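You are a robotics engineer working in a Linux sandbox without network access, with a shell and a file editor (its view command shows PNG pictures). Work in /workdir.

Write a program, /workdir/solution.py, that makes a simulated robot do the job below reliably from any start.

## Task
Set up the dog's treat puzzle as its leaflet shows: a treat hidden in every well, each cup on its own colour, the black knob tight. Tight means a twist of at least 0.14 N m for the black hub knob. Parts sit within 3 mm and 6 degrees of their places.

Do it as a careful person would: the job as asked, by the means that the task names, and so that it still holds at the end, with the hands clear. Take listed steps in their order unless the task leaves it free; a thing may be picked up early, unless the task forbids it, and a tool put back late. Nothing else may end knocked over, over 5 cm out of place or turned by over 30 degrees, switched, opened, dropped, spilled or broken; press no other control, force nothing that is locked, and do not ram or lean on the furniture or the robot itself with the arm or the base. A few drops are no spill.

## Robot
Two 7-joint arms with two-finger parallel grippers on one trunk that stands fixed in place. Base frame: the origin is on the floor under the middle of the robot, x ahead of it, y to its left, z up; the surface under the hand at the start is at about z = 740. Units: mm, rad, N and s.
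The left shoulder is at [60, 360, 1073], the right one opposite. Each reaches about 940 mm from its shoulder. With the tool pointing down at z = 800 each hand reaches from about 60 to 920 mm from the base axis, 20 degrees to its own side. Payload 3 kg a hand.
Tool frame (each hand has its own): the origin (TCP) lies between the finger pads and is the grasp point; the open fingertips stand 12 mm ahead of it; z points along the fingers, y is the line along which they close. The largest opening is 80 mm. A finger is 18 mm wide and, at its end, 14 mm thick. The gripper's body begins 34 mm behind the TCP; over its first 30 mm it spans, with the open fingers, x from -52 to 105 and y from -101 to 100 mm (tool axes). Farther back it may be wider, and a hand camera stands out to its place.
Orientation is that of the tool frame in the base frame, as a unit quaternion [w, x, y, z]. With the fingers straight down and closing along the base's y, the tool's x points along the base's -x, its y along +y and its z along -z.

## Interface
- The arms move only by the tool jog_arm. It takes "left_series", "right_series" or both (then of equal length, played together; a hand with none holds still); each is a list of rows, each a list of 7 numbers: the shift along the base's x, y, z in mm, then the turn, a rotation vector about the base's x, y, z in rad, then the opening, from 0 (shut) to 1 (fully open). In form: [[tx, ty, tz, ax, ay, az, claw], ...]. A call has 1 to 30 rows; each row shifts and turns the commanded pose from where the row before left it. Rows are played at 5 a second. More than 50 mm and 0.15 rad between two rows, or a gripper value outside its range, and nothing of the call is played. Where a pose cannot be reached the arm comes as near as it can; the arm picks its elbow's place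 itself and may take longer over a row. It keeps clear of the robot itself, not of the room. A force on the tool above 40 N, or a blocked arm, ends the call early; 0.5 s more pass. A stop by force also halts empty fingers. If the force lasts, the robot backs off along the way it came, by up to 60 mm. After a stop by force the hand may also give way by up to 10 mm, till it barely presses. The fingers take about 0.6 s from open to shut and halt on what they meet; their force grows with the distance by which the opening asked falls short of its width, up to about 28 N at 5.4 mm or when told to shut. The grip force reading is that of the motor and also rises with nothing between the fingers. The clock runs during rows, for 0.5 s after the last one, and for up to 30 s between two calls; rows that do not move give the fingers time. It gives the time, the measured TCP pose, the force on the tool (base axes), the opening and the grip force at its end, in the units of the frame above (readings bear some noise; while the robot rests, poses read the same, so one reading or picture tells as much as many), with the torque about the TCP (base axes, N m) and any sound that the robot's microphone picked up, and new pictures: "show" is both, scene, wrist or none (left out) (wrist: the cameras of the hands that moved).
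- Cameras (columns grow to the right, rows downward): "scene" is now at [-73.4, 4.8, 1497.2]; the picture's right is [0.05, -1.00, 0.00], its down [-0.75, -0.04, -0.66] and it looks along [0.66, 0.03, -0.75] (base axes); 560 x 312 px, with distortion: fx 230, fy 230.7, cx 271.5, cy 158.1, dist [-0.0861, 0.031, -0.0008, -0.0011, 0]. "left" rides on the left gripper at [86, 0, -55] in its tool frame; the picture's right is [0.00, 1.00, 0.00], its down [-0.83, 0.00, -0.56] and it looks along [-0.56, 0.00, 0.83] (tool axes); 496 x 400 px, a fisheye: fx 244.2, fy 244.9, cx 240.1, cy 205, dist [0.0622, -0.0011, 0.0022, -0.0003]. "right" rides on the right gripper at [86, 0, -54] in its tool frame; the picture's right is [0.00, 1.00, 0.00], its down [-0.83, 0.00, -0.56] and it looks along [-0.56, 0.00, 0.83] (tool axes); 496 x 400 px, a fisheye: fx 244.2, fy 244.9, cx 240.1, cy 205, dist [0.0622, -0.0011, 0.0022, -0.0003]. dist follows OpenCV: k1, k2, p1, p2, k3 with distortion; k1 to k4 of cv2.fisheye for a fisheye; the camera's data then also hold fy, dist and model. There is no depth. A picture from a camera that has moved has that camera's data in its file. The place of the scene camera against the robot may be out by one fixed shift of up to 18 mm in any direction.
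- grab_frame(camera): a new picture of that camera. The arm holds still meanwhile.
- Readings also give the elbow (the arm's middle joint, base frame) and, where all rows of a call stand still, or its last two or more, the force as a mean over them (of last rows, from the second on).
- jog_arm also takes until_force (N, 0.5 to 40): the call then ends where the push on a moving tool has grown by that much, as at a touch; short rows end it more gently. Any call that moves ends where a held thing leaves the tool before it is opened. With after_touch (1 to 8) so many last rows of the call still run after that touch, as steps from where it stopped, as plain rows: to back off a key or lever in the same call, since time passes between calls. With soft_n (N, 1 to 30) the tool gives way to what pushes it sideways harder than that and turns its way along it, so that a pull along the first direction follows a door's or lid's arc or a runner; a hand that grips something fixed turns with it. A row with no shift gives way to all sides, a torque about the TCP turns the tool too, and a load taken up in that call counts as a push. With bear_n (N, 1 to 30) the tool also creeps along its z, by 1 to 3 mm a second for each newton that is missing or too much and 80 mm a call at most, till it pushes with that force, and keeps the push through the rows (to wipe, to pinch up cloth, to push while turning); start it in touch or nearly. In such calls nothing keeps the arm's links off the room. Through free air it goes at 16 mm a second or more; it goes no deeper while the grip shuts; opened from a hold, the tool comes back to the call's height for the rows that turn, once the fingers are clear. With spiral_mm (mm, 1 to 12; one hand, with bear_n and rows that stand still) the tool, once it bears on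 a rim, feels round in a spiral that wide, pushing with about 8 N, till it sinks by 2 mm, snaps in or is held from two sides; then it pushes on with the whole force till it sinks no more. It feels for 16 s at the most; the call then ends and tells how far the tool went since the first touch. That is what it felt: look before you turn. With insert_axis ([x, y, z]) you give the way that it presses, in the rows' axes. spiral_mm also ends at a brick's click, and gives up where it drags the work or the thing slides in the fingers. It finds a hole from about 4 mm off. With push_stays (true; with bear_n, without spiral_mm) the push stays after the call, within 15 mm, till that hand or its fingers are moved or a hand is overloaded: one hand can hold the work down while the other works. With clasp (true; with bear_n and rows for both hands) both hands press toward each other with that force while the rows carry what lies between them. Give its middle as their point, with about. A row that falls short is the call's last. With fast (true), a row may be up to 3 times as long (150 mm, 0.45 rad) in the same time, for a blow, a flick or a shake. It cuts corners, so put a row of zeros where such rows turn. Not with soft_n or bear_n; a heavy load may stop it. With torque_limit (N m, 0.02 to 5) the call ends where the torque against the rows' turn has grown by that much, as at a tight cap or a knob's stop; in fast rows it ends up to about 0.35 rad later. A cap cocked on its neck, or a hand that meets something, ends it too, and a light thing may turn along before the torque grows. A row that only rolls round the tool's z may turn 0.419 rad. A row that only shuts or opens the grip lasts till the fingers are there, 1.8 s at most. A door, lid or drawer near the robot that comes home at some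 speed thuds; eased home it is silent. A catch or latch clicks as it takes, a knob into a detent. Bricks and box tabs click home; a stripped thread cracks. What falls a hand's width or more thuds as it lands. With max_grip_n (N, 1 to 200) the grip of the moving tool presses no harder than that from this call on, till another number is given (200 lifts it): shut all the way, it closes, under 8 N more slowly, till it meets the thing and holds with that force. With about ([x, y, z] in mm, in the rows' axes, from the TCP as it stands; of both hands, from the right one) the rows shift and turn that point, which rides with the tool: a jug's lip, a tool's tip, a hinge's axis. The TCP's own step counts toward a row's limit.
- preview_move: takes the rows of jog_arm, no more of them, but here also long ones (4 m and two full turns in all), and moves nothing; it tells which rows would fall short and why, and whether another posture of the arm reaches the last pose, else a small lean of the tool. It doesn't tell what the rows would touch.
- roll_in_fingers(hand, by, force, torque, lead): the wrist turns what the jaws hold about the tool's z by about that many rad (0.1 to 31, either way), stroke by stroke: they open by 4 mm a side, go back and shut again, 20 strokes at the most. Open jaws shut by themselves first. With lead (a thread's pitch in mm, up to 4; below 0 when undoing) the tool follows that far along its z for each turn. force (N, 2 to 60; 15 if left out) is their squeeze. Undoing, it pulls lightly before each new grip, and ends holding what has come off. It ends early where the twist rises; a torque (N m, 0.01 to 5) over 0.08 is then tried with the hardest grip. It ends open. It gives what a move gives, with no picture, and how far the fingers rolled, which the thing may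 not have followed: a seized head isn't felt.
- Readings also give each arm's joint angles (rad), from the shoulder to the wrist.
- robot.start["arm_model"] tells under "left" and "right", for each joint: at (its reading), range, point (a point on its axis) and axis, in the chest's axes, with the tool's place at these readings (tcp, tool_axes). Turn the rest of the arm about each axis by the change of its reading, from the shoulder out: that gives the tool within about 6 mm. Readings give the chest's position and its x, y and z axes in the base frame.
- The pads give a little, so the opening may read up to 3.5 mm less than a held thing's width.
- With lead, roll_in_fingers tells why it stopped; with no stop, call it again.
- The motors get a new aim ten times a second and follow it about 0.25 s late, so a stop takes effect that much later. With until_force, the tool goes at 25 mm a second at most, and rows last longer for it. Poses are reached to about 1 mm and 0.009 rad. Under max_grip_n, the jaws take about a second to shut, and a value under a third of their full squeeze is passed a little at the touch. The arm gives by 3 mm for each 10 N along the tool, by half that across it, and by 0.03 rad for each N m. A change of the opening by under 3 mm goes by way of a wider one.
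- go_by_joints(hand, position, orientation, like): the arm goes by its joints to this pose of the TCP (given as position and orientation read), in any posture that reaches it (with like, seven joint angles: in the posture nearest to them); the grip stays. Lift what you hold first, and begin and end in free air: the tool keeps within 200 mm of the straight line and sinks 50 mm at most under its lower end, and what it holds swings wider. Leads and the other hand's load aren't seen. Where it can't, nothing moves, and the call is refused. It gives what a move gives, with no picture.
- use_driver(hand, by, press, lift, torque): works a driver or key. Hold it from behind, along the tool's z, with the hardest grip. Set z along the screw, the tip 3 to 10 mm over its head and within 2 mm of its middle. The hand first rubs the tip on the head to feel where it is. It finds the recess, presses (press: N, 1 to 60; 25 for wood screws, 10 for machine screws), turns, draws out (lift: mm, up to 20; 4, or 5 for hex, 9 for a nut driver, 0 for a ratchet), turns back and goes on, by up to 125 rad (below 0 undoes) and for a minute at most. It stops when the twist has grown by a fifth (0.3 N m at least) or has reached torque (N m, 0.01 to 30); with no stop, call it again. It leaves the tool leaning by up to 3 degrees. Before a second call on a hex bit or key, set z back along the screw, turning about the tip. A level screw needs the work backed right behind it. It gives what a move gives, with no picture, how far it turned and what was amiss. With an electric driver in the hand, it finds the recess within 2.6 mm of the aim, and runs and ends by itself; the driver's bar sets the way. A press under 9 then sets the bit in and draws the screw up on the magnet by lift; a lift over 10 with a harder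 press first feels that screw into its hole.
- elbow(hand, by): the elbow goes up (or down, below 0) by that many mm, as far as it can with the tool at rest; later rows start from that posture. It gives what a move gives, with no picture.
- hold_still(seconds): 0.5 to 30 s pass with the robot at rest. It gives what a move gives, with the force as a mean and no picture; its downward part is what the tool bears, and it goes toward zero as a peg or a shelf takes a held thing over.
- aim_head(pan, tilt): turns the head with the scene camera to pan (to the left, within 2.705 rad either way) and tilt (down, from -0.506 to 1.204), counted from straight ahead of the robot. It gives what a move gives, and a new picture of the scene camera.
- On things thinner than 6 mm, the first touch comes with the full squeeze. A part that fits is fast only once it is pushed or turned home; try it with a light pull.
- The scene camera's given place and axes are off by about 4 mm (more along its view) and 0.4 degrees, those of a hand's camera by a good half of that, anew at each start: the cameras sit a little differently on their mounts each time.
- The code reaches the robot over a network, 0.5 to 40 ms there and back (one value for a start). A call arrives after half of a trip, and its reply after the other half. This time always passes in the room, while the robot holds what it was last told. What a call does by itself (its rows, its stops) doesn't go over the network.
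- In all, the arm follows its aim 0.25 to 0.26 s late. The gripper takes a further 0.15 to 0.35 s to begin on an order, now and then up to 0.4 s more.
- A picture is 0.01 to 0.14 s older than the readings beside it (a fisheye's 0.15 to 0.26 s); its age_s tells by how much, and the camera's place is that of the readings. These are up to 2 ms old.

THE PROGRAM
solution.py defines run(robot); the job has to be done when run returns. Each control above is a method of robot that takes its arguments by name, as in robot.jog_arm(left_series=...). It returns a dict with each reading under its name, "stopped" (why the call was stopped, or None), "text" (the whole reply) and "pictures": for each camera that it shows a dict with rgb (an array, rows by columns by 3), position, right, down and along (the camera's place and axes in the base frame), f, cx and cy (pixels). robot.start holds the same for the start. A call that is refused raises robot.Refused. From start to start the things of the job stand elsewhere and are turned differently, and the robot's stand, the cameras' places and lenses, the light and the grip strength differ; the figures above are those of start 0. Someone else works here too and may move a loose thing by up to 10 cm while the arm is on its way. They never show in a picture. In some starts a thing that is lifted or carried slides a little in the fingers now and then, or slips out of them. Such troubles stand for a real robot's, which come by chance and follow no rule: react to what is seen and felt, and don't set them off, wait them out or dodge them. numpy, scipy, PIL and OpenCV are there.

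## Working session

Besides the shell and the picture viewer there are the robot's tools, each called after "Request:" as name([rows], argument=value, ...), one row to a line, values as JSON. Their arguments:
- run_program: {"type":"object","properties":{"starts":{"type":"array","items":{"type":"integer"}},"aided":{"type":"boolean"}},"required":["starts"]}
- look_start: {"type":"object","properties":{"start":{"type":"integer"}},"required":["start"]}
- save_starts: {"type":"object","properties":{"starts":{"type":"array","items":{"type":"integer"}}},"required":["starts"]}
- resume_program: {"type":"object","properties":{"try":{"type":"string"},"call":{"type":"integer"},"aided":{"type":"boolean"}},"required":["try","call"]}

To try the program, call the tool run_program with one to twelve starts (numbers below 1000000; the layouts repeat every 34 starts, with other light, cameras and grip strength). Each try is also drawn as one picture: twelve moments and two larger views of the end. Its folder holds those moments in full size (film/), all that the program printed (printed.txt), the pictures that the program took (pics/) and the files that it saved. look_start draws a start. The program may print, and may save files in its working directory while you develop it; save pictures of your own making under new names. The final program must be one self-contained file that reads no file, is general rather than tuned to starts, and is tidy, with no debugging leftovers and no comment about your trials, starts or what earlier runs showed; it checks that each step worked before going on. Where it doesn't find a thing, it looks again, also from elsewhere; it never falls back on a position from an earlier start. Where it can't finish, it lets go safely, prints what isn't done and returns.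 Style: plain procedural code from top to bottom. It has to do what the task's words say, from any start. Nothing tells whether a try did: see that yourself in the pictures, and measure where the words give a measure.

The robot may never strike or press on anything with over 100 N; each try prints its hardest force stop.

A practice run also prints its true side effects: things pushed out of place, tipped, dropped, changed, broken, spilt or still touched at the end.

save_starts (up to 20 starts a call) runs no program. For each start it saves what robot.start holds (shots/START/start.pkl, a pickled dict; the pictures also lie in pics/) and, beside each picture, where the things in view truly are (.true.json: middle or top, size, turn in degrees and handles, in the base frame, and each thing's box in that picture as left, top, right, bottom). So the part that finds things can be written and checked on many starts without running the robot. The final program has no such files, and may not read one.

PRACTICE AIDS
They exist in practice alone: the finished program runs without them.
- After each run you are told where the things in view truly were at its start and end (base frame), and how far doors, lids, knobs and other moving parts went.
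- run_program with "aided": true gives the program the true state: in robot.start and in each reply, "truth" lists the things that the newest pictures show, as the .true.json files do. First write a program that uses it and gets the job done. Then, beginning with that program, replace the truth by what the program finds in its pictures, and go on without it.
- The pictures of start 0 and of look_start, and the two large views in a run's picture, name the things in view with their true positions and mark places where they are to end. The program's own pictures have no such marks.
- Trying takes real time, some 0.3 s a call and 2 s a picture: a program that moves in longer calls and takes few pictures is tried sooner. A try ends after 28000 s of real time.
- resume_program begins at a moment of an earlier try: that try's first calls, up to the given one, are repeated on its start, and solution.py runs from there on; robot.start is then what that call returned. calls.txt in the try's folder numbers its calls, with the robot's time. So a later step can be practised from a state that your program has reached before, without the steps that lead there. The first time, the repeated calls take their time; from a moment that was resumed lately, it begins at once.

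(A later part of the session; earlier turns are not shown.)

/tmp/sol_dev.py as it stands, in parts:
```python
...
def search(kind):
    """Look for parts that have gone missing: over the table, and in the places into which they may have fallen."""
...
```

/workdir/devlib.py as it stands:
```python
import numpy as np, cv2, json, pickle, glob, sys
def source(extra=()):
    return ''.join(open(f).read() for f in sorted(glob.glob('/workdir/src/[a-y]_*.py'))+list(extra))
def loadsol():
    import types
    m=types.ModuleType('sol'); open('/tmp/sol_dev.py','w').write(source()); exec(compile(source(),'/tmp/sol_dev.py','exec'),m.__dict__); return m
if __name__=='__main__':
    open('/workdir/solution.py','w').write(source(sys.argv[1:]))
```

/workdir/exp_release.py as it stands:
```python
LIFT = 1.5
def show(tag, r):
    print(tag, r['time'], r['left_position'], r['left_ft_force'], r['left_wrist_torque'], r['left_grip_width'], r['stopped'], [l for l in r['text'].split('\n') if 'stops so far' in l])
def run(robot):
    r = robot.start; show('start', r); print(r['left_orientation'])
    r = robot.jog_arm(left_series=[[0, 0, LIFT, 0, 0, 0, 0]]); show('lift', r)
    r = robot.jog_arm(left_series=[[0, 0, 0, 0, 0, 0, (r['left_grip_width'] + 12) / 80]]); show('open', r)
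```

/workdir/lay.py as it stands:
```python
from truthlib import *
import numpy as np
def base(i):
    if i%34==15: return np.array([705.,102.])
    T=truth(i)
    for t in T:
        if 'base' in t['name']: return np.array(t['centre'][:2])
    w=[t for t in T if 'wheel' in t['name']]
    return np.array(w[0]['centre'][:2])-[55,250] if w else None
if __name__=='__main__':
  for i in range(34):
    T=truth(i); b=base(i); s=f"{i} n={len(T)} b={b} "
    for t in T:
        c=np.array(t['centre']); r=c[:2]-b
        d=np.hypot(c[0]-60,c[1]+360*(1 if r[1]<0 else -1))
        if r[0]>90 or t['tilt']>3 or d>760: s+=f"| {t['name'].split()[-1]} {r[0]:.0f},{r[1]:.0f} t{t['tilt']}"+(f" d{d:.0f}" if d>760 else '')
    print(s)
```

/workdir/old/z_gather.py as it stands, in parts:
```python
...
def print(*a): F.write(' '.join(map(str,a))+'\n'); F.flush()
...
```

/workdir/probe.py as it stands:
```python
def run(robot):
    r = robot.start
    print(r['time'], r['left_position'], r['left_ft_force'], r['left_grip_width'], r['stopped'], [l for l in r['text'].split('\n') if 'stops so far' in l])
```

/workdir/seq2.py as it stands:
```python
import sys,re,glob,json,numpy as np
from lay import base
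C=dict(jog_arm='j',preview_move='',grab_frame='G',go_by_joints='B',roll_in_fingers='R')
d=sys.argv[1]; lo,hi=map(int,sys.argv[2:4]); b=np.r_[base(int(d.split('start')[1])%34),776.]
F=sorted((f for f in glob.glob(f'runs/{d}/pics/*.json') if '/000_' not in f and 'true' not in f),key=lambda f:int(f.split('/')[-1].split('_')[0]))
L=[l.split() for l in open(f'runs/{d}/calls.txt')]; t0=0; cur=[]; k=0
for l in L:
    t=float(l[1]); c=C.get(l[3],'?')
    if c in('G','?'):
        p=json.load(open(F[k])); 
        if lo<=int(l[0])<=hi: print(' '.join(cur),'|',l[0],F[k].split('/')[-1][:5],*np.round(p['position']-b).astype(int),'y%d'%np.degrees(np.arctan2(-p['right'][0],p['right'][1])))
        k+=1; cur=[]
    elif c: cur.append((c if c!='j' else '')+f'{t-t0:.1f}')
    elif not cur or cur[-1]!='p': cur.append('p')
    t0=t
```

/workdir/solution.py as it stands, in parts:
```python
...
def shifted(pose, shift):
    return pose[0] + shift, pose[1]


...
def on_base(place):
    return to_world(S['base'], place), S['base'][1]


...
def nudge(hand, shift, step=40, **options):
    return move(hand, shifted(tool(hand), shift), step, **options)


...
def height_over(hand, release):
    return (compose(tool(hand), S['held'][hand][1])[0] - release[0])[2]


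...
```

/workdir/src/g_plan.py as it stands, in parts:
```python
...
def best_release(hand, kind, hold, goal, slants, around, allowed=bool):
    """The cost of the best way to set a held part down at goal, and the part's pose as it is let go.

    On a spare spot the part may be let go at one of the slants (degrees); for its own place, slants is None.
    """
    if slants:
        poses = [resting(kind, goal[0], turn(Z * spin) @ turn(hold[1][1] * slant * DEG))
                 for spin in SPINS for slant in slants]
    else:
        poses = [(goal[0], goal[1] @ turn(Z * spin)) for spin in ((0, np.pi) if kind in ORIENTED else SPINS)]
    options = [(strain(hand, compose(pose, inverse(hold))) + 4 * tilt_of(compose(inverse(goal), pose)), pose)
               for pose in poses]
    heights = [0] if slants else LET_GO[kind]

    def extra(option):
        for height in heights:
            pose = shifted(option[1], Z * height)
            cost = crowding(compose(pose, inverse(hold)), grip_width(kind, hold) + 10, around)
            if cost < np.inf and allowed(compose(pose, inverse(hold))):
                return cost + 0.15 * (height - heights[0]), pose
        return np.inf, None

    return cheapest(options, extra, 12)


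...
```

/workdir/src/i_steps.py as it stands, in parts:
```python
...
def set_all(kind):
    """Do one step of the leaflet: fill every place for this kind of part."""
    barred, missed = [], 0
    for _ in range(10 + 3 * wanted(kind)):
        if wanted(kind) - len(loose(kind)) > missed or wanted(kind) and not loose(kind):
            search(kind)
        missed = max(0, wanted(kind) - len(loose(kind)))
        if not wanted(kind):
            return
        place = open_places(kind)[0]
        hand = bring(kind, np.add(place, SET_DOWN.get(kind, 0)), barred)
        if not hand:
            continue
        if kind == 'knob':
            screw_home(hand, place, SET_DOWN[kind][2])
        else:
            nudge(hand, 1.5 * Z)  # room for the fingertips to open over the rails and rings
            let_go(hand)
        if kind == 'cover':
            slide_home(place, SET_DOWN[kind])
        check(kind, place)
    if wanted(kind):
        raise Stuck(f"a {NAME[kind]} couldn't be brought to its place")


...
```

```bash
cd /workdir && python3 devlib.py && python3 seq2.py 041_start332 75 345 | sed -E 's/ [0-9]{3}_([lr])/\1/g' | awk 'NF>9'
```

```text
1.6 1.5 0.9 1.1 1.5 p 3.1 | 99l 8 171 121 y-60
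2.3 0.9 1.5 0.8 1.1 1.3 p 2.2 | 108l 38 113 137 y-54
1.6 1.6 0.9 0.9 1.1 1.5 p 3.1 | 140l 29 -12 121 y-75
2.3 0.9 1.0 0.9 0.9 1.5 0.7 1.4 1.3 p 2.5 | 152l 50 -73 138 y-91
1.6 1.5 1.1 1.5 p 3.6 | 171l -43 103 121 y-59
2.3 0.9 0.9 2.7 0.7 1.1 1.3 p 2.1 | 181l -41 105 112 y-60
1.6 1.5 0.9 1.1 1.6 p 3.7 | 206l -43 47 120 y-60
2.3 0.9 0.9 2.5 0.7 1.2 1.3 p 2.1 | 216l -9 -9 138 y-64
1.6 1.5 1.1 1.6 p 4.1 | 246l 33 77 120 y-60
2.3 0.9 1.7 0.7 1.1 1.4 p 2.1 | 255l 35 76 113 y-61
1.5 0.9 1.5 1.4 1.5 p 3.7 | 286l -91 49 122 y-74
2.3 0.9 0.9 0.9 0.9 1.7 0.7 1.2 1.3 p 2.1 | 298l -100 46 113 y-68
1.6 0.9 1.5 0.9 1.1 1.5 p 3.5 | 330l -112 108 121 y-59
2.3 2.3 0.8 1.1 1.3 p 2.1 | 338l -110 110 113 y-61
```

```bash
cd /workdir && cp probe.py solution.py; sed -n '364,383p;404,423p' runs/041_start332/calls.txt | awk '{printf "%s:%s ", $1,$2}'
```

```text
364:381.6 365:383.8 366:384.7 367:385.8 368:386.7 369:387.6 370:388.5 371:391.0 372:391.7 373:392.8 374:394.1 375:396.7 376:398.6 377:399.5 378:400.4 379:405.1 380:408.1 381:408.8 382:409.9 383:410.0 404:435.4 405:437.6 406:438.6 407:439.5 408:440.4 409:441.3 410:443.6 411:444.3 412:445.4 413:446.9 414:449.4 415:451.3 416:452.2 417:453.1 418:454.1 419:458.8 420:461.7 421:462.4 422:463.6 423:463.6 
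```

Request:
resume_program(try="041_start332", call=334)

```text
start 332: the program ran to its end; ended at 350 s after 0 calls; force stops 1, the hardest at 40 N; side effects: none; picture: runs/047_start332/film.png
truly, at the start (base frame, mm): liver treat middle [399.0, 198.0, 748.0], turned -143.0 degrees; liver treat middle [457.0, 277.0, 748.0], turned 66.0 degrees; liver treat middle [515.0, 348.0, 757.0], turned 46.0 degrees; liver treat middle [544.0, -35.0, 757.0], turned 110.0 degrees; liver treat middle [548.0, 413.0, 757.0], turned -78.0 degrees; liver treat middle [553.0, 200.0, 757.0], turned 54.0 degrees; liver treat middle [450.0, 153.0, 748.0], turned 104.0 degrees; red hiding cup middle [524.0, 75.0, 766.0], turned -174.0 degrees; yellow hiding cup middle [770.0, -128.0, 766.0], turned -90.0 degrees; green hiding cup middle [835.0, -210.0, 766.0], turned 90.0 degrees; orange sliding cover middle [635.0, 367.0, 764.0], turned -90.0 degrees; white locking peg middle [463.0, 95.0, 762.0], turned 36.0 degrees; orange sliding cover middle [635.0, 447.0, 764.0], turned -90.0 degrees; white locking peg middle [847.0, -147.0, 762.0], turned 105.0 degrees; purple spinner wheel middle [760.0, 402.0, 759.0], turned -90.0 degrees; black hub knob middle [428.0, 8.0, 749.0], turned -47.0 degrees
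truly, at the end (base frame, mm): liver treat middle [707.0, 181.0, 767.0], turned 31.0 degrees; liver treat middle [756.0, 247.0, 767.0], turned 54.0 degrees; liver treat middle [705.0, 123.0, 767.0], turned 118.0 degrees; red hiding cup middle [524.0, 75.0, 766.0], turned -174.0 degrees; yellow hiding cup middle [770.0, -128.0, 766.0], turned -90.0 degrees; green hiding cup middle [835.0, -210.0, 766.0], turned 90.0 degrees; orange sliding cover middle [635.0, 367.0, 764.0], turned -90.0 degrees; white locking peg middle [463.0, 95.0, 762.0], turned 36.0 degrees; orange sliding cover middle [635.0, 447.0, 764.0], turned -90.0 degrees; white locking peg middle [847.0, -147.0, 762.0], turned 105.0 degrees; purple spinner wheel middle [760.0, 402.0, 759.0], turned -90.0 degrees; black hub knob middle [428.0, 8.0, 749.0], turned -47.0 degrees; birch puzzle board middle [675.0, 152.0, 750.0], turned -90.0 degrees; treat puzzle base middle [705.0, 152.0, 779.0], turned -90.0 degrees; dog treat puzzle leaflet middle [944.0, 152.0, 873.0], turned -90.0 degrees
350.2 [635.8, 186.7, 796.7] [-0.1, -0.2, -0.4] 31.3 None ['stops so far: 1, the hardest at 40 N']
```

```bash
cd /workdir && python3 devlib.py
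```

```text
(no output)
```

```bash
cd /workdir && cp probe.py solution.py
```

```text
(no output)
```

Request:
resume_program(try="041_start332", call=251)

```text
start 332: the program ran to its end; ended at 279 s after 0 calls; force stops 0; side effects: none; picture: runs/048_start332/film.png
truly, at the start (base frame, mm): liver treat middle [399.0, 198.0, 748.0], turned -143.0 degrees; liver treat middle [457.0, 277.0, 748.0], turned 66.0 degrees; liver treat middle [515.0, 348.0, 757.0], turned 46.0 degrees; liver treat middle [544.0, -35.0, 757.0], turned 110.0 degrees; liver treat middle [548.0, 413.0, 757.0], turned -78.0 degrees; liver treat middle [553.0, 200.0, 757.0], turned 54.0 degrees; liver treat middle [450.0, 153.0, 748.0], turned 104.0 degrees; red hiding cup middle [524.0, 75.0, 766.0], turned -174.0 degrees; yellow hiding cup middle [770.0, -128.0, 766.0], turned -90.0 degrees; green hiding cup middle [835.0, -210.0, 766.0], turned 90.0 degrees; orange sliding cover middle [635.0, 367.0, 764.0], turned -90.0 degrees; white locking peg middle [463.0, 95.0, 762.0], turned 36.0 degrees; orange sliding cover middle [635.0, 447.0, 764.0], turned -90.0 degrees; white locking peg middle [847.0, -147.0, 762.0], turned 105.0 degrees; purple spinner wheel middle [760.0, 402.0, 759.0], turned -90.0 degrees; black hub knob middle [428.0, 8.0, 749.0], turned -47.0 degrees
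truly, at the end (base frame, mm): liver treat middle [399.0, 198.0, 748.0], turned -143.0 degrees; liver treat middle [707.0, 181.0, 767.0], turned 31.0 degrees; liver treat middle [548.0, 413.0, 757.0], turned -78.0 degrees; liver treat middle [756.0, 247.0, 767.0], turned 54.0 degrees; liver treat middle [705.0, 123.0, 767.0], turned 118.0 degrees; red hiding cup middle [524.0, 75.0, 766.0], turned -174.0 degrees; yellow hiding cup middle [770.0, -128.0, 766.0], turned -90.0 degrees; green hiding cup middle [835.0, -210.0, 766.0], turned 90.0 degrees; orange sliding cover middle [635.0, 367.0, 764.0], turned -90.0 degrees; white locking peg middle [463.0, 95.0, 762.0], turned 36.0 degrees; orange sliding cover middle [635.0, 447.0, 764.0], turned -90.0 degrees; white locking peg middle [847.0, -147.0, 762.0], turned 105.0 degrees; purple spinner wheel middle [760.0, 402.0, 759.0], turned -90.0 degrees; black hub knob middle [428.0, 8.0, 749.0], turned -47.0 degrees; treat puzzle base middle [705.0, 152.0, 779.0], turned -90.0 degrees; birch puzzle board middle [675.0, 152.0, 750.0], turned -90.0 degrees
278.7 [780.0, 152.2, 798.7] [-0.1, -0.2, -0.4] 31.2 None []
```

```bash
cd /workdir && python3 devlib.py
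```

```text
(no output)
```

```bash
cd /workdir && cp probe.py solution.py; sed -n '286,296p' runs/041_start332/calls.txt | awk '{printf "%s:%s ", $1,$2}'
```

```text
286:306.9 287:309.2 288:310.1 289:311.0 290:311.9 291:312.8 292:314.5 293:315.2 294:316.4 295:317.7 296:317.7 
```

Request:
resume_program(try="041_start332", call=294)

```text
start 332: the program ran to its end; ended at 316 s after 0 calls; force stops 0; side effects: none; picture: runs/049_start332/film.png
truly, at the start (base frame, mm): liver treat middle [399.0, 198.0, 748.0], turned -143.0 degrees; liver treat middle [457.0, 277.0, 748.0], turned 66.0 degrees; liver treat middle [515.0, 348.0, 757.0], turned 46.0 degrees; liver treat middle [544.0, -35.0, 757.0], turned 110.0 degrees; liver treat middle [548.0, 413.0, 757.0], turned -78.0 degrees; liver treat middle [553.0, 200.0, 757.0], turned 54.0 degrees; liver treat middle [450.0, 153.0, 748.0], turned 104.0 degrees; red hiding cup middle [524.0, 75.0, 766.0], turned -174.0 degrees; yellow hiding cup middle [770.0, -128.0, 766.0], turned -90.0 degrees; green hiding cup middle [835.0, -210.0, 766.0], turned 90.0 degrees; orange sliding cover middle [635.0, 367.0, 764.0], turned -90.0 degrees; white locking peg middle [463.0, 95.0, 762.0], turned 36.0 degrees; orange sliding cover middle [635.0, 447.0, 764.0], turned -90.0 degrees; white locking peg middle [847.0, -147.0, 762.0], turned 105.0 degrees; purple spinner wheel middle [760.0, 402.0, 759.0], turned -90.0 degrees; black hub knob middle [428.0, 8.0, 749.0], turned -47.0 degrees
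truly, at the end (base frame, mm): liver treat middle [780.0, 152.0, 767.0], turned 66.0 degrees; liver treat middle [707.0, 181.0, 767.0], turned 31.0 degrees; liver treat middle [548.0, 413.0, 757.0], turned -78.0 degrees; liver treat middle [756.0, 247.0, 767.0], turned 54.0 degrees; liver treat middle [705.0, 123.0, 767.0], turned 118.0 degrees; red hiding cup middle [524.0, 75.0, 766.0], turned -174.0 degrees; yellow hiding cup middle [770.0, -128.0, 766.0], turned -90.0 degrees; green hiding cup middle [835.0, -210.0, 766.0], turned 90.0 degrees; orange sliding cover middle [635.0, 367.0, 764.0], turned -90.0 degrees; white locking peg middle [463.0, 95.0, 762.0], turned 36.0 degrees; orange sliding cover middle [635.0, 447.0, 764.0], turned -90.0 degrees; white locking peg middle [847.0, -147.0, 762.0], turned 105.0 degrees; purple spinner wheel middle [760.0, 402.0, 759.0], turned -90.0 degrees; black hub knob middle [428.0, 8.0, 749.0], turned -47.0 degrees; birch puzzle board middle [675.0, 152.0, 750.0], turned -90.0 degrees; treat puzzle base middle [705.0, 152.0, 779.0], turned -90.0 degrees
316.4 [635.4, 118.6, 798.2] [-0.1, -0.2, -0.4] 31.6 None []
```

```bash
cd /workdir && python3 devlib.py
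```

```text
(no output)
```

```bash
cd /workdir && cp exp_release.py solution.py
```

```text
(no output)
```

Request:
resume_program(try="041_start332", call=332)

```text
start 332: the program ran to its end; ended at 350 s after 2 calls; force stops 1, the hardest at 40 N; side effects: none; picture: runs/050_start332/film.png
truly, at the start (base frame, mm): liver treat middle [399.0, 198.0, 748.0], turned -143.0 degrees; liver treat middle [457.0, 277.0, 748.0], turned 66.0 degrees; liver treat middle [515.0, 348.0, 757.0], turned 46.0 degrees; liver treat middle [544.0, -35.0, 757.0], turned 110.0 degrees; liver treat middle [548.0, 413.0, 757.0], turned -78.0 degrees; liver treat middle [553.0, 200.0, 757.0], turned 54.0 degrees; liver treat middle [450.0, 153.0, 748.0], turned 104.0 degrees; red hiding cup middle [524.0, 75.0, 766.0], turned -174.0 degrees; yellow hiding cup middle [770.0, -128.0, 766.0], turned -90.0 degrees; green hiding cup middle [835.0, -210.0, 766.0], turned 90.0 degrees; orange sliding cover middle [635.0, 367.0, 764.0], turned -90.0 degrees; white locking peg middle [463.0, 95.0, 762.0], turned 36.0 degrees; orange sliding cover middle [635.0, 447.0, 764.0], turned -90.0 degrees; white locking peg middle [847.0, -147.0, 762.0], turned 105.0 degrees; purple spinner wheel middle [760.0, 402.0, 759.0], turned -90.0 degrees; black hub knob middle [428.0, 8.0, 749.0], turned -47.0 degrees
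truly, at the end (base frame, mm): liver treat middle [635.0, 118.0, 767.0], turned -143.0 degrees; liver treat middle [780.0, 152.0, 767.0], turned 66.0 degrees; liver treat middle [707.0, 181.0, 767.0], turned 31.0 degrees; liver treat middle [705.0, 123.0, 767.0], turned 118.0 degrees; red hiding cup middle [524.0, 75.0, 766.0], turned -174.0 degrees; yellow hiding cup middle [770.0, -128.0, 766.0], turned -90.0 degrees; green hiding cup middle [835.0, -210.0, 766.0], turned 90.0 degrees; orange sliding cover middle [635.0, 367.0, 764.0], turned -90.0 degrees; white locking peg middle [463.0, 95.0, 762.0], turned 36.0 degrees; orange sliding cover middle [635.0, 447.0, 764.0], turned -90.0 degrees; white locking peg middle [847.0, -147.0, 762.0], turned 105.0 degrees; purple spinner wheel middle [760.0, 402.0, 759.0], turned -90.0 degrees; black hub knob middle [428.0, 8.0, 749.0], turned -47.0 degrees; birch puzzle board middle [675.0, 152.0, 750.0], turned -90.0 degrees; treat puzzle base middle [705.0, 152.0, 779.0], turned -90.0 degrees; dog treat puzzle leaflet middle [944.0, 152.0, 873.0], turned -90.0 degrees
start 348.3 [635.9, 186.7, 795.4] [-0.1, -0.2, -0.5] [0.0, 0.01, -0.01] 19.2 stopped in row 8 (left hand): the force on the tool passed its limit at 40 N (the readings are from after the stop); the commanded pose is now the measured one ['stops so far: 1, the hardest at 40 N']
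[0.0, 0.502, 0.865, 0.001]
lift 349.0 [635.6, 186.7, 796.7] [0.6, 0.6, 1.2] [0.0, -0.02, 0.02] 19.2 None ['stops so far: 1, the hardest at 40 N']
open 350.1 [635.7, 186.7, 796.7] [-0.1, -0.2, 0.1] [-0.03, 0.02, 0.02] 31.3 None ['stops so far: 1, the hardest at 40 N']
```

```bash
cd /workdir && python3 devlib.py
```

```text
(no output)
```

```bash
cd /workdir && cp probe.py solution.py; sed -n '319,329p;363,370p' runs/041_start329/calls.txt | awk '{printf "%s:%s ", $1,$2}'
```

```text
319:343.0 320:345.2 321:346.2 322:347.1 323:348.0 324:348.9 325:349.8 326:351.9 327:352.6 328:353.8 329:355.1 363:380.9 364:383.2 365:384.1 366:385.1 367:387.2 368:387.9 369:389.0 370:390.3 
```

Request:
resume_program(try="041_start329", call=326)

```text
start 329: the program ran to its end; ended at 352 s after 0 calls; force stops 0; side effects: puzzle base is still touched; puzzle treat4 is still touched; picture: runs/051_start329/film.png
truly, at the start (base frame, mm): liver treat middle [464.0, 238.0, 757.0], turned -8.0 degrees; liver treat middle [372.0, -54.0, 748.0], turned -59.0 degrees; liver treat middle [515.0, -241.0, 757.0], turned -64.0 degrees; liver treat middle [444.0, 70.0, 748.0], turned -14.0 degrees; liver treat middle [486.0, -25.0, 757.0], turned -43.0 degrees; liver treat middle [422.0, -172.0, 748.0], turned 57.0 degrees; liver treat middle [448.0, -79.0, 748.0], turned 96.0 degrees; red hiding cup middle [720.0, -253.0, 766.0], turned -90.0 degrees; yellow hiding cup middle [892.0, -350.0, 757.0], turned -173.0 degrees; green hiding cup middle [374.0, -309.0, 757.0], turned 154.0 degrees; orange sliding cover middle [585.0, 167.0, 764.0], turned -90.0 degrees; white locking peg middle [493.0, -108.0, 771.0], turned -27.0 degrees; orange sliding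 cover middle [431.0, 148.0, 755.0], turned -94.0 degrees; white locking peg middle [625.0, -333.0, 771.0], turned -90.0 degrees; purple spinner wheel middle [710.0, 202.0, 759.0], turned -90.0 degrees; black hub knob middle [545.0, -308.0, 757.0], turned -90.0 degrees
truly, at the end (base frame, mm): liver treat middle [464.0, 238.0, 757.0], turned -8.0 degrees; liver treat middle [730.0, -49.0, 767.0], turned -75.0 degrees; liver treat middle [705.0, -144.0, 767.0], turned -64.0 degrees; liver treat middle [584.0, -82.0, 783.0], turned -43.0 degrees; liver treat middle [705.0, 47.0, 767.0], turned -58.0 degrees; liver treat middle [655.0, -78.0, 767.0], turned 72.0 degrees; liver treat middle [656.0, -18.0, 767.0], turned -10.0 degrees; red hiding cup middle [720.0, -253.0, 766.0], turned -90.0 degrees; yellow hiding cup middle [892.0, -350.0, 757.0], turned -173.0 degrees; green hiding cup middle [374.0, -309.0, 757.0], turned 154.0 degrees; orange sliding cover middle [585.0, 167.0, 764.0], turned -90.0 degrees; white locking peg middle [493.0, -108.0, 771.0], turned -27.0 degrees; orange sliding cover middle [431.0, 148.0, 755.0], turned -94.0 degrees; white locking peg middle [625.0, -333.0, 771.0], turned -90.0 degrees; purple spinner wheel middle [710.0, 202.0, 759.0], turned -90.0 degrees; black hub knob middle [545.0, -308.0, 757.0], turned -90.0 degrees
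351.9 [415.0, 298.0, 1252.1] [-0.1, 0.2, -0.9] 60.1 None []
```

```bash
cd /workdir && python3 devlib.py
```

```text
(no output)
```

```bash
cd /workdir && sed -i 's/left_/right_/g' probe.py && cp probe.py solution.py; sed -n '440,453p;500,507p;539,545p' runs/041_start329/calls.txt | awk '{printf "%s:%s ", $1,$2}'
```

```text
440:482.7 441:484.8 442:485.7 443:486.6 444:488.3 445:489.0 446:489.9 447:490.8 448:491.8 449:493.0 450:496.6 451:497.4 452:498.5 453:499.9 500:547.2 501:549.6 502:550.5 503:551.5 504:555.0 505:555.7 506:556.6 507:558.0 539:584.9 540:587.4 541:588.3 542:592.4 543:593.1 544:594.3 545:595.6 
```

Request:
resume_program(try="041_start329", call=367)

```text
start 329: the program ran to its end; ended at 387 s after 0 calls; force stops 0; side effects: puzzle treat1 is still touched; picture: runs/052_start329/film.png
truly, at the start (base frame, mm): liver treat middle [464.0, 238.0, 757.0], turned -8.0 degrees; liver treat middle [372.0, -54.0, 748.0], turned -59.0 degrees; liver treat middle [515.0, -241.0, 757.0], turned -64.0 degrees; liver treat middle [444.0, 70.0, 748.0], turned -14.0 degrees; liver treat middle [486.0, -25.0, 757.0], turned -43.0 degrees; liver treat middle [422.0, -172.0, 748.0], turned 57.0 degrees; liver treat middle [448.0, -79.0, 748.0], turned 96.0 degrees; red hiding cup middle [720.0, -253.0, 766.0], turned -90.0 degrees; yellow hiding cup middle [892.0, -350.0, 757.0], turned -173.0 degrees; green hiding cup middle [374.0, -309.0, 757.0], turned 154.0 degrees; orange sliding cover middle [585.0, 167.0, 764.0], turned -90.0 degrees; white locking peg middle [493.0, -108.0, 771.0], turned -27.0 degrees; orange sliding cover middle [431.0, 148.0, 755.0], turned -94.0 degrees; white locking peg middle [625.0,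 -333.0, 771.0], turned -90.0 degrees; purple spinner wheel middle [710.0, 202.0, 759.0], turned -90.0 degrees; black hub knob middle [545.0, -308.0, 757.0], turned -90.0 degrees
truly, at the end (base frame, mm): liver treat middle [585.0, -14.0, 784.0], turned -37.0 degrees; liver treat middle [730.0, -49.0, 767.0], turned -75.0 degrees; liver treat middle [705.0, -144.0, 767.0], turned -64.0 degrees; liver treat middle [584.0, -82.0, 767.0], turned -43.0 degrees; liver treat middle [705.0, 47.0, 767.0], turned -58.0 degrees; liver treat middle [655.0, -78.0, 767.0], turned 72.0 degrees; liver treat middle [656.0, -18.0, 767.0], turned -10.0 degrees; yellow hiding cup middle [892.0, -350.0, 757.0], turned -173.0 degrees; green hiding cup middle [374.0, -309.0, 757.0], turned 154.0 degrees; orange sliding cover middle [585.0, 167.0, 764.0], turned -90.0 degrees; white locking peg middle [493.0, -108.0, 771.0], turned -27.0 degrees; orange sliding cover middle [431.0, 148.0, 755.0], turned -94.0 degrees; purple spinner wheel middle [710.0, 202.0, 759.0], turned -90.0 degrees; black hub knob middle [545.0, -308.0, 757.0], turned -90.0 degrees; birch puzzle board middle [625.0, -48.0, 750.0], turned -90.0 degrees; treat puzzle base middle [655.0, -48.0, 779.0], turned -90.0 degrees
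387.2 [584.7, -14.5, 795.7] [-0.3, -0.3, 1.0] 19.8 None []
```

```bash
cd /workdir && python3 devlib.py
```

```text
(no output)
```

```bash
cd /workdir && cp probe.py solution.py
```

```text
(no output)
```

Request:
resume_program(try="041_start329", call=504)

```text
start 329: the program ran to its end; ended at 555 s after 0 calls; force stops 0; side effects: puzzle peg1 is still touched; picture: runs/053_start329/film.png
truly, at the start (base frame, mm): liver treat middle [464.0, 238.0, 757.0], turned -8.0 degrees; liver treat middle [372.0, -54.0, 748.0], turned -59.0 degrees; liver treat middle [515.0, -241.0, 757.0], turned -64.0 degrees; liver treat middle [444.0, 70.0, 748.0], turned -14.0 degrees; liver treat middle [486.0, -25.0, 757.0], turned -43.0 degrees; liver treat middle [422.0, -172.0, 748.0], turned 57.0 degrees; liver treat middle [448.0, -79.0, 748.0], turned 96.0 degrees; red hiding cup middle [720.0, -253.0, 766.0], turned -90.0 degrees; yellow hiding cup middle [892.0, -350.0, 757.0], turned -173.0 degrees; green hiding cup middle [374.0, -309.0, 757.0], turned 154.0 degrees; orange sliding cover middle [585.0, 167.0, 764.0], turned -90.0 degrees; white locking peg middle [493.0, -108.0, 771.0], turned -27.0 degrees; orange sliding cover middle [431.0, 148.0, 755.0], turned -94.0 degrees; white locking peg middle [625.0, -333.0, 771.0], turned -90.0 degrees; purple spinner wheel middle [710.0, 202.0, 759.0], turned -90.0 degrees; black hub knob middle [545.0, -308.0, 757.0], turned -90.0 degrees
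truly, at the end (base frame, mm): liver treat middle [585.0, -15.0, 767.0], turned -37.0 degrees; liver treat middle [730.0, -49.0, 767.0], turned -75.0 degrees; liver treat middle [584.0, -82.0, 767.0], turned -43.0 degrees; liver treat middle [705.0, 47.0, 767.0], turned -58.0 degrees; liver treat middle [655.0, -78.0, 767.0], turned 72.0 degrees; liver treat middle [656.0, -18.0, 767.0], turned -10.0 degrees; green hiding cup middle [374.0, -309.0, 757.0], turned 154.0 degrees; orange sliding cover middle [705.0, 46.0, 791.0], turned 90.0 degrees; white locking peg middle [667.0, 47.0, 782.0], turned -72.0 degrees; orange sliding cover middle [705.0, -143.0, 791.0], turned 90.0 degrees; purple spinner wheel middle [710.0, 202.0, 759.0], turned -90.0 degrees; treat puzzle base middle [655.0, -48.0, 779.0], turned -90.0 degrees; birch puzzle board middle [625.0, -48.0, 750.0], turned -90.0 degrees; dog treat puzzle leaflet middle [894.0, -48.0, 873.0], turned -90.0 degrees
555.0 [666.7, 47.2, 799.9] [0.5, -0.7, 4.4] 21.8 None []
```

```bash
cd /workdir && python3 devlib.py; grep -h -B1 -A0 "lower ->" runs/039_*/log.txt runs/042_*/log.txt | grep -E "lower -> .*\(\[ ?1[12]\.. +-?9[45]" | sed -E 's/.*lower -> //' | cut -c1-60 | paste - - | head -20
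```

```text
0.6 ([ 11.9 -94.9   6. ] l0 y60.0) xy[0.2 0.6]	-0.1 ([12.  94.8  6. ] l0 y90.0) xy[ 0.4 -0.1]
0.5 ([ 11.9 -94.8   6. ] l0 y59.7) xy[ 0.6 -0.5]	-0.1 ([11.6 95.   6. ] l0 y75.1) xy[1.2 0. ]
0.2 ([ 11.7 -94.2   9. ] l0 y-30.2) xy[ 0.2 -0.6]	0.3 ([11.8 94.9  6. ] l0 y105.0) xy[ 0.6 -0.2]
0.8 ([ 11.1 -95.6   6. ] l0 y-29.9) xy[ 0.7 -0.2]	0.6 ([12.1 95.   6. ] l0 y90.1) xy[-0.2 -0.1]
0.5 ([12.2 95.3  6. ] l0 y-15.0) xy[0.4 0.9]	1.0 ([ 12.2 -95.3   6. ] l0 y-29.9) xy[-0.3  1.2]
1.0 ([12.2 95.3  6. ] l0 y60.0) xy[ 0.7 -0.6]	-1.0 ([ 12.1 -94.5   9. ] l0 y59.7) xy[ 0.1 -0.1]
0.1 ([12.9 95.2  9. ] l0 y-15.0) xy[-0.1 -0.4]	0.8 ([ 12.1 -94.9   6. ] l0 y-30.0) xy[ 0.4 -0.5]
0.4 ([12.  94.8  9. ] l0 y60.1) xy[-0.5 -0.5]	0.7 ([ 11.2 -95.2   9. ] l0 y-15.0) xy[ 0.6 -0.2]
0.5 ([12.2 95.2  6. ] l0 y44.8) xy[-0.2 -0.8]	1.3 ([12.2 95.7  6. ] l0 y-30.0) xy[-0.3  0.2]
-0.1 ([ 12.3 -94.1   9. ] l0 y-45.0) xy[ 0.2 -0.6]	0.9 ([12.  94.8  9. ] l0 y60.0) xy[ 0.5 -0.2]
0.7 ([ 12.2 -95.1   6. ] l0 y59.7) xy[-0.5  0.4]	-0.3 ([12.  94.9  9. ] l0 y-45.0) xy[1.1 0.7]
1.3 ([ 12.1 -95.3   6. ] l0 y-15.1) xy[0.8 0.1]	0.7 ([11.8 95.   6. ] l0 y60.2) xy[0.4 0.5]
```

```bash
cd /workdir && cp probe.py solution.py
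```

```text
(no output)
```

Request:
resume_program(try="041_start329", call=542)

```text
start 329: the program ran to its end; ended at 592 s after 0 calls; force stops 1, the hardest at 40 N; side effects: puzzle peg2 is still touched; picture: runs/054_start329/film.png
truly, at the start (base frame, mm): liver treat middle [464.0, 238.0, 757.0], turned -8.0 degrees; liver treat middle [372.0, -54.0, 748.0], turned -59.0 degrees; liver treat middle [515.0, -241.0, 757.0], turned -64.0 degrees; liver treat middle [444.0, 70.0, 748.0], turned -14.0 degrees; liver treat middle [486.0, -25.0, 757.0], turned -43.0 degrees; liver treat middle [422.0, -172.0, 748.0], turned 57.0 degrees; liver treat middle [448.0, -79.0, 748.0], turned 96.0 degrees; red hiding cup middle [720.0, -253.0, 766.0], turned -90.0 degrees; yellow hiding cup middle [892.0, -350.0, 757.0], turned -173.0 degrees; green hiding cup middle [374.0, -309.0, 757.0], turned 154.0 degrees; orange sliding cover middle [585.0, 167.0, 764.0], turned -90.0 degrees; white locking peg middle [493.0, -108.0, 771.0], turned -27.0 degrees; orange sliding cover middle [431.0, 148.0, 755.0], turned -94.0 degrees; white locking peg middle [625.0, -333.0, 771.0], turned -90.0 degrees; purple spinner wheel middle [710.0, 202.0, 759.0], turned -90.0 degrees; black hub knob middle [545.0, -308.0, 757.0], turned -90.0 degrees
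truly, at the end (base frame, mm): liver treat middle [585.0, -15.0, 767.0], turned -37.0 degrees; liver treat middle [730.0, -49.0, 767.0], turned -75.0 degrees; liver treat middle [584.0, -82.0, 767.0], turned -43.0 degrees; liver treat middle [655.0, -78.0, 767.0], turned 72.0 degrees; liver treat middle [656.0, -18.0, 767.0], turned -10.0 degrees; red hiding cup middle [720.0, -253.0, 766.0], turned -90.0 degrees; yellow hiding cup middle [892.0, -350.0, 757.0], turned -173.0 degrees; green hiding cup middle [374.0, -309.0, 757.0], turned 154.0 degrees; orange sliding cover middle [705.0, 47.0, 791.0], turned 90.0 degrees; white locking peg middle [666.0, 46.0, 782.0], turned -72.0 degrees; orange sliding cover middle [705.0, -143.0, 791.0], turned 90.0 degrees; white locking peg middle [666.0, -142.0, 782.0], turned -134.0 degrees; purple spinner wheel middle [710.0, 202.0, 759.0], turned -90.0 degrees; black hub knob middle [545.0, -308.0, 757.0], turned -90.0 degrees; treat puzzle base middle [655.0, -48.0, 779.0], turned -90.0 degrees; birch puzzle board middle [625.0, -48.0, 750.0], turned -90.0 degrees
592.4 [667.1, -142.1, 800.4] [-0.1, -1.1, 1.4] 21.8 stopped in row 15 (right hand): the force on the tool changed by as much as was asked; the commanded pose now lies on the row's line, as far along as the tool got ['stops so far: 1, the hardest at 40 N']
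```

```bash
cd /workdir && python3 devlib.py; python3 - <<'E'
import glob,re,collections
st=collections.defaultdict(lambda:collections.Counter())
for f in sorted(glob.glob('runs/0[2-4]*/log.txt')):
    L=open(f).read().split('\n')
    for i,l in enumerate(L):
        m=re.search(r'lower -> (\S+) \(\[\s*(\S+)\s+(\S+)\s+([\d.]+)',l)
        if m and abs(float(m[2])-12)<4 and abs(abs(float(m[3]))-95)<4 and float(m[1])<2.5:
            nxt=[]
            for k in L[i+1:]:
                if ' bring ' in k or 'review' in k: break
                nxt.append(k)
            t='\n'.join(nxt); st[round(float(m[4]))]['reseat' if 'reseat' in t else 'notset' if 'NOT SET' in t else 'ok']+=1
print(dict(st))
E
```

```text
{9: Counter({'ok': 53, 'reseat': 1}), 12: Counter({'ok': 7, 'reseat': 1}), 6: Counter({'ok': 83, 'notset': 1})}
```

```bash
cd /workdir && sed 's/left_/right_/g' exp_release.py > solution.py
```

```text
(no output)
```

Request:
resume_program(try="041_start329", call=504)

```text
start 329: the program ran to its end; ended at 557 s after 2 calls; force stops 1, the hardest at 40 N; side effects: puzzle base is still touched; picture: runs/055_start329/film.png
truly, at the start (base frame, mm): liver treat middle [464.0, 238.0, 757.0], turned -8.0 degrees; liver treat middle [372.0, -54.0, 748.0], turned -59.0 degrees; liver treat middle [515.0, -241.0, 757.0], turned -64.0 degrees; liver treat middle [444.0, 70.0, 748.0], turned -14.0 degrees; liver treat middle [486.0, -25.0, 757.0], turned -43.0 degrees; liver treat middle [422.0, -172.0, 748.0], turned 57.0 degrees; liver treat middle [448.0, -79.0, 748.0], turned 96.0 degrees; red hiding cup middle [720.0, -253.0, 766.0], turned -90.0 degrees; yellow hiding cup middle [892.0, -350.0, 757.0], turned -173.0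 degrees; green hiding cup middle [374.0, -309.0, 757.0], turned 154.0 degrees; orange sliding cover middle [585.0, 167.0, 764.0], turned -90.0 degrees; white locking peg middle [493.0, -108.0, 771.0], turned -27.0 degrees; orange sliding cover middle [431.0, 148.0, 755.0], turned -94.0 degrees; white locking peg middle [625.0, -333.0, 771.0], turned -90.0 degrees; purple spinner wheel middle [710.0, 202.0, 759.0], turned -90.0 degrees; black hub knob middle [545.0, -308.0, 757.0], turned -90.0 degrees
truly, at the end (base frame, mm): liver treat middle [585.0, -15.0, 767.0], turned -37.0 degrees; liver treat middle [730.0, -49.0, 767.0], turned -75.0 degrees; liver treat middle [584.0, -82.0, 767.0], turned -43.0 degrees; liver treat middle [655.0, -78.0, 767.0], turned 72.0 degrees; liver treat middle [656.0, -18.0, 767.0], turned -10.0 degrees; green hiding cup middle [374.0, -309.0, 757.0], turned 154.0 degrees; orange sliding cover middle [705.0, 46.0, 791.0], turned 90.0 degrees; white locking peg middle [666.0, 46.0, 782.0], turned -72.0 degrees; orange sliding cover middle [705.0, -143.0, 791.0], turned 90.0 degrees; purple spinner wheel middle [710.0, 202.0, 759.0], turned -90.0 degrees; black hub knob middle [545.0, -308.0, 757.0], turned -90.0 degrees; treat puzzle base middle [655.0, -48.0, 779.0], turned -90.0 degrees; birch puzzle board middle [625.0, -48.0, 750.0], turned -90.0 degrees; dog treat puzzle leaflet middle [894.0, -48.0, 873.0], turned -90.0 degrees
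start 555.0 [666.7, 47.2, 799.9] [0.5, -0.7, 4.4] [0.02, 0.04, 0.0] 21.8 None []
[0.004, -0.26, 0.966, 0.001]
lift 555.7 [666.3, 46.7, 800.2] [1.4, 1.3, 1.8] [0.02, -0.05, 0.01] 21.8 None []
open 556.6 [664.9, 46.6, 799.2] [-1.6, -0.9, 2.5] [0.0, 0.02, 0.04] 34.3 stopped in row 1 (right hand): the force on the tool passed its limit at 40 N (the readings are from after the stop); the commanded pose is now the measured one ['stops so far: 1, the hardest at 40 N']
```

```bash
cd /workdir && sed 's/left_/right_/g; s/^LIFT = 1.5/LIFT = 2.8/' exp_release.py > solution.py
```

```text
(no output)
```

Request:
resume_program(try="041_start329", call=504)

```text
start 329: the program ran to its end; ended at 557 s after 2 calls; force stops 0; side effects: none; picture: runs/056_start329/film.png
truly, at the start (base frame, mm): liver treat middle [464.0, 238.0, 757.0], turned -8.0 degrees; liver treat middle [372.0, -54.0, 748.0], turned -59.0 degrees; liver treat middle [515.0, -241.0, 757.0], turned -64.0 degrees; liver treat middle [444.0, 70.0, 748.0], turned -14.0 degrees; liver treat middle [486.0, -25.0, 757.0], turned -43.0 degrees; liver treat middle [422.0, -172.0, 748.0], turned 57.0 degrees; liver treat middle [448.0, -79.0, 748.0], turned 96.0 degrees; red hiding cup middle [720.0, -253.0, 766.0], turned -90.0 degrees; yellow hiding cup middle [892.0, -350.0, 757.0], turned -173.0 degrees; green hiding cup middle [374.0, -309.0, 757.0], turned 154.0 degrees; orange sliding cover middle [585.0, 167.0, 764.0], turned -90.0 degrees; white locking peg middle [493.0, -108.0, 771.0], turned -27.0 degrees; orange sliding cover middle [431.0, 148.0, 755.0], turned -94.0 degrees; white locking peg middle [625.0, -333.0, 771.0], turned -90.0 degrees; purple spinner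 wheel middle [710.0, 202.0, 759.0], turned -90.0 degrees; black hub knob middle [545.0, -308.0, 757.0], turned -90.0 degrees
truly, at the end (base frame, mm): liver treat middle [585.0, -15.0, 767.0], turned -37.0 degrees; liver treat middle [730.0, -49.0, 767.0], turned -75.0 degrees; liver treat middle [584.0, -82.0, 767.0], turned -43.0 degrees; liver treat middle [655.0, -78.0, 767.0], turned 72.0 degrees; liver treat middle [656.0, -18.0, 767.0], turned -10.0 degrees; green hiding cup middle [374.0, -309.0, 757.0], turned 154.0 degrees; orange sliding cover middle [705.0, 46.0, 791.0], turned 90.0 degrees; white locking peg middle [666.0, 46.0, 782.0], turned -72.0 degrees; orange sliding cover middle [705.0, -143.0, 791.0], turned 90.0 degrees; purple spinner wheel middle [710.0, 202.0, 759.0], turned -90.0 degrees; black hub knob middle [545.0, -308.0, 757.0], turned -90.0 degrees; treat puzzle base middle [655.0, -48.0, 779.0], turned -90.0 degrees; birch puzzle board middle [625.0, -48.0, 750.0], turned -90.0 degrees; dog treat puzzle leaflet middle [894.0, -48.0, 873.0], turned -90.0 degrees
start 555.0 [666.7, 47.2, 799.9] [0.5, -0.7, 4.4] [0.02, 0.04, 0.0] 21.8 None []
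[0.004, -0.26, 0.966, 0.001]
lift 555.7 [666.3, 46.5, 800.2] [1.7, 1.2, 0.0] [0.02, -0.08, 0.02] 21.8 None []
open 556.8 [665.7, 46.5, 800.5] [-0.4, -0.4, 0.8] [0.0, -0.01, 0.03] 34.3 None []
```

```bash
cd /workdir && python3 devlib.py
```

```text
(no output)
```

```bash
cd /workdir && python3 - <<'E'
def sub(f,a,b):
    s=open(f).read(); assert s.count(a)==1,(f,a); open(f,'w').write(s.replace(a,b))
sub('src/g_plan.py',"return cost + 0.15 * (height - heights[0]), pose\n","return cost + 0.15 * (height - heights[0]), shifted(pose, Z * 1.5 * (height > 0))\n")
sub('src/g_plan.py',"for its own place, slants is None.\n","for its own place, slants is None.\n    A part that the fingers can't follow all the way down is let go a little above the lowest height that they can take.\n")
sub('src/i_steps.py',"            nudge(hand, 1.5 * Z)  # room for the fingertips to open over the rails and rings\n",
"            room = 4 if kind == 'peg' else 2  # for the fingertips to open over the rails and rings\n            nudge(hand, Z * max(0, room - height_over(hand, on_base(place))))\n")
E
python3 devlib.py && diff old/solution_038_clean.py solution.py; python3 -c "import solution" && awk 'length>120' solution.py | wc -l; md5sum solution.py; cp solution.py old/solution_057_clean.py; cp -r src old/src_057
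```

```text
1210a1211
>     A part that the fingers can't follow all the way down is let go a little above the lowest height that they can take.
1226c1227
<                 return cost + 0.15 * (height - heights[0]), pose
---
>                 return cost + 0.15 * (height - heights[0]), shifted(pose, Z * 1.5 * (height > 0))
1826c1827,1828
<             nudge(hand, 1.5 * Z)  # room for the fingertips to open over the rails and rings
---
>             room = 4 if kind == 'peg' else 2  # for the fingertips to open over the rails and rings
>             nudge(hand, Z * max(0, room - height_over(hand, on_base(place))))
0
38f2ed85b136a487865af3a4d088a03d  solution.py
```

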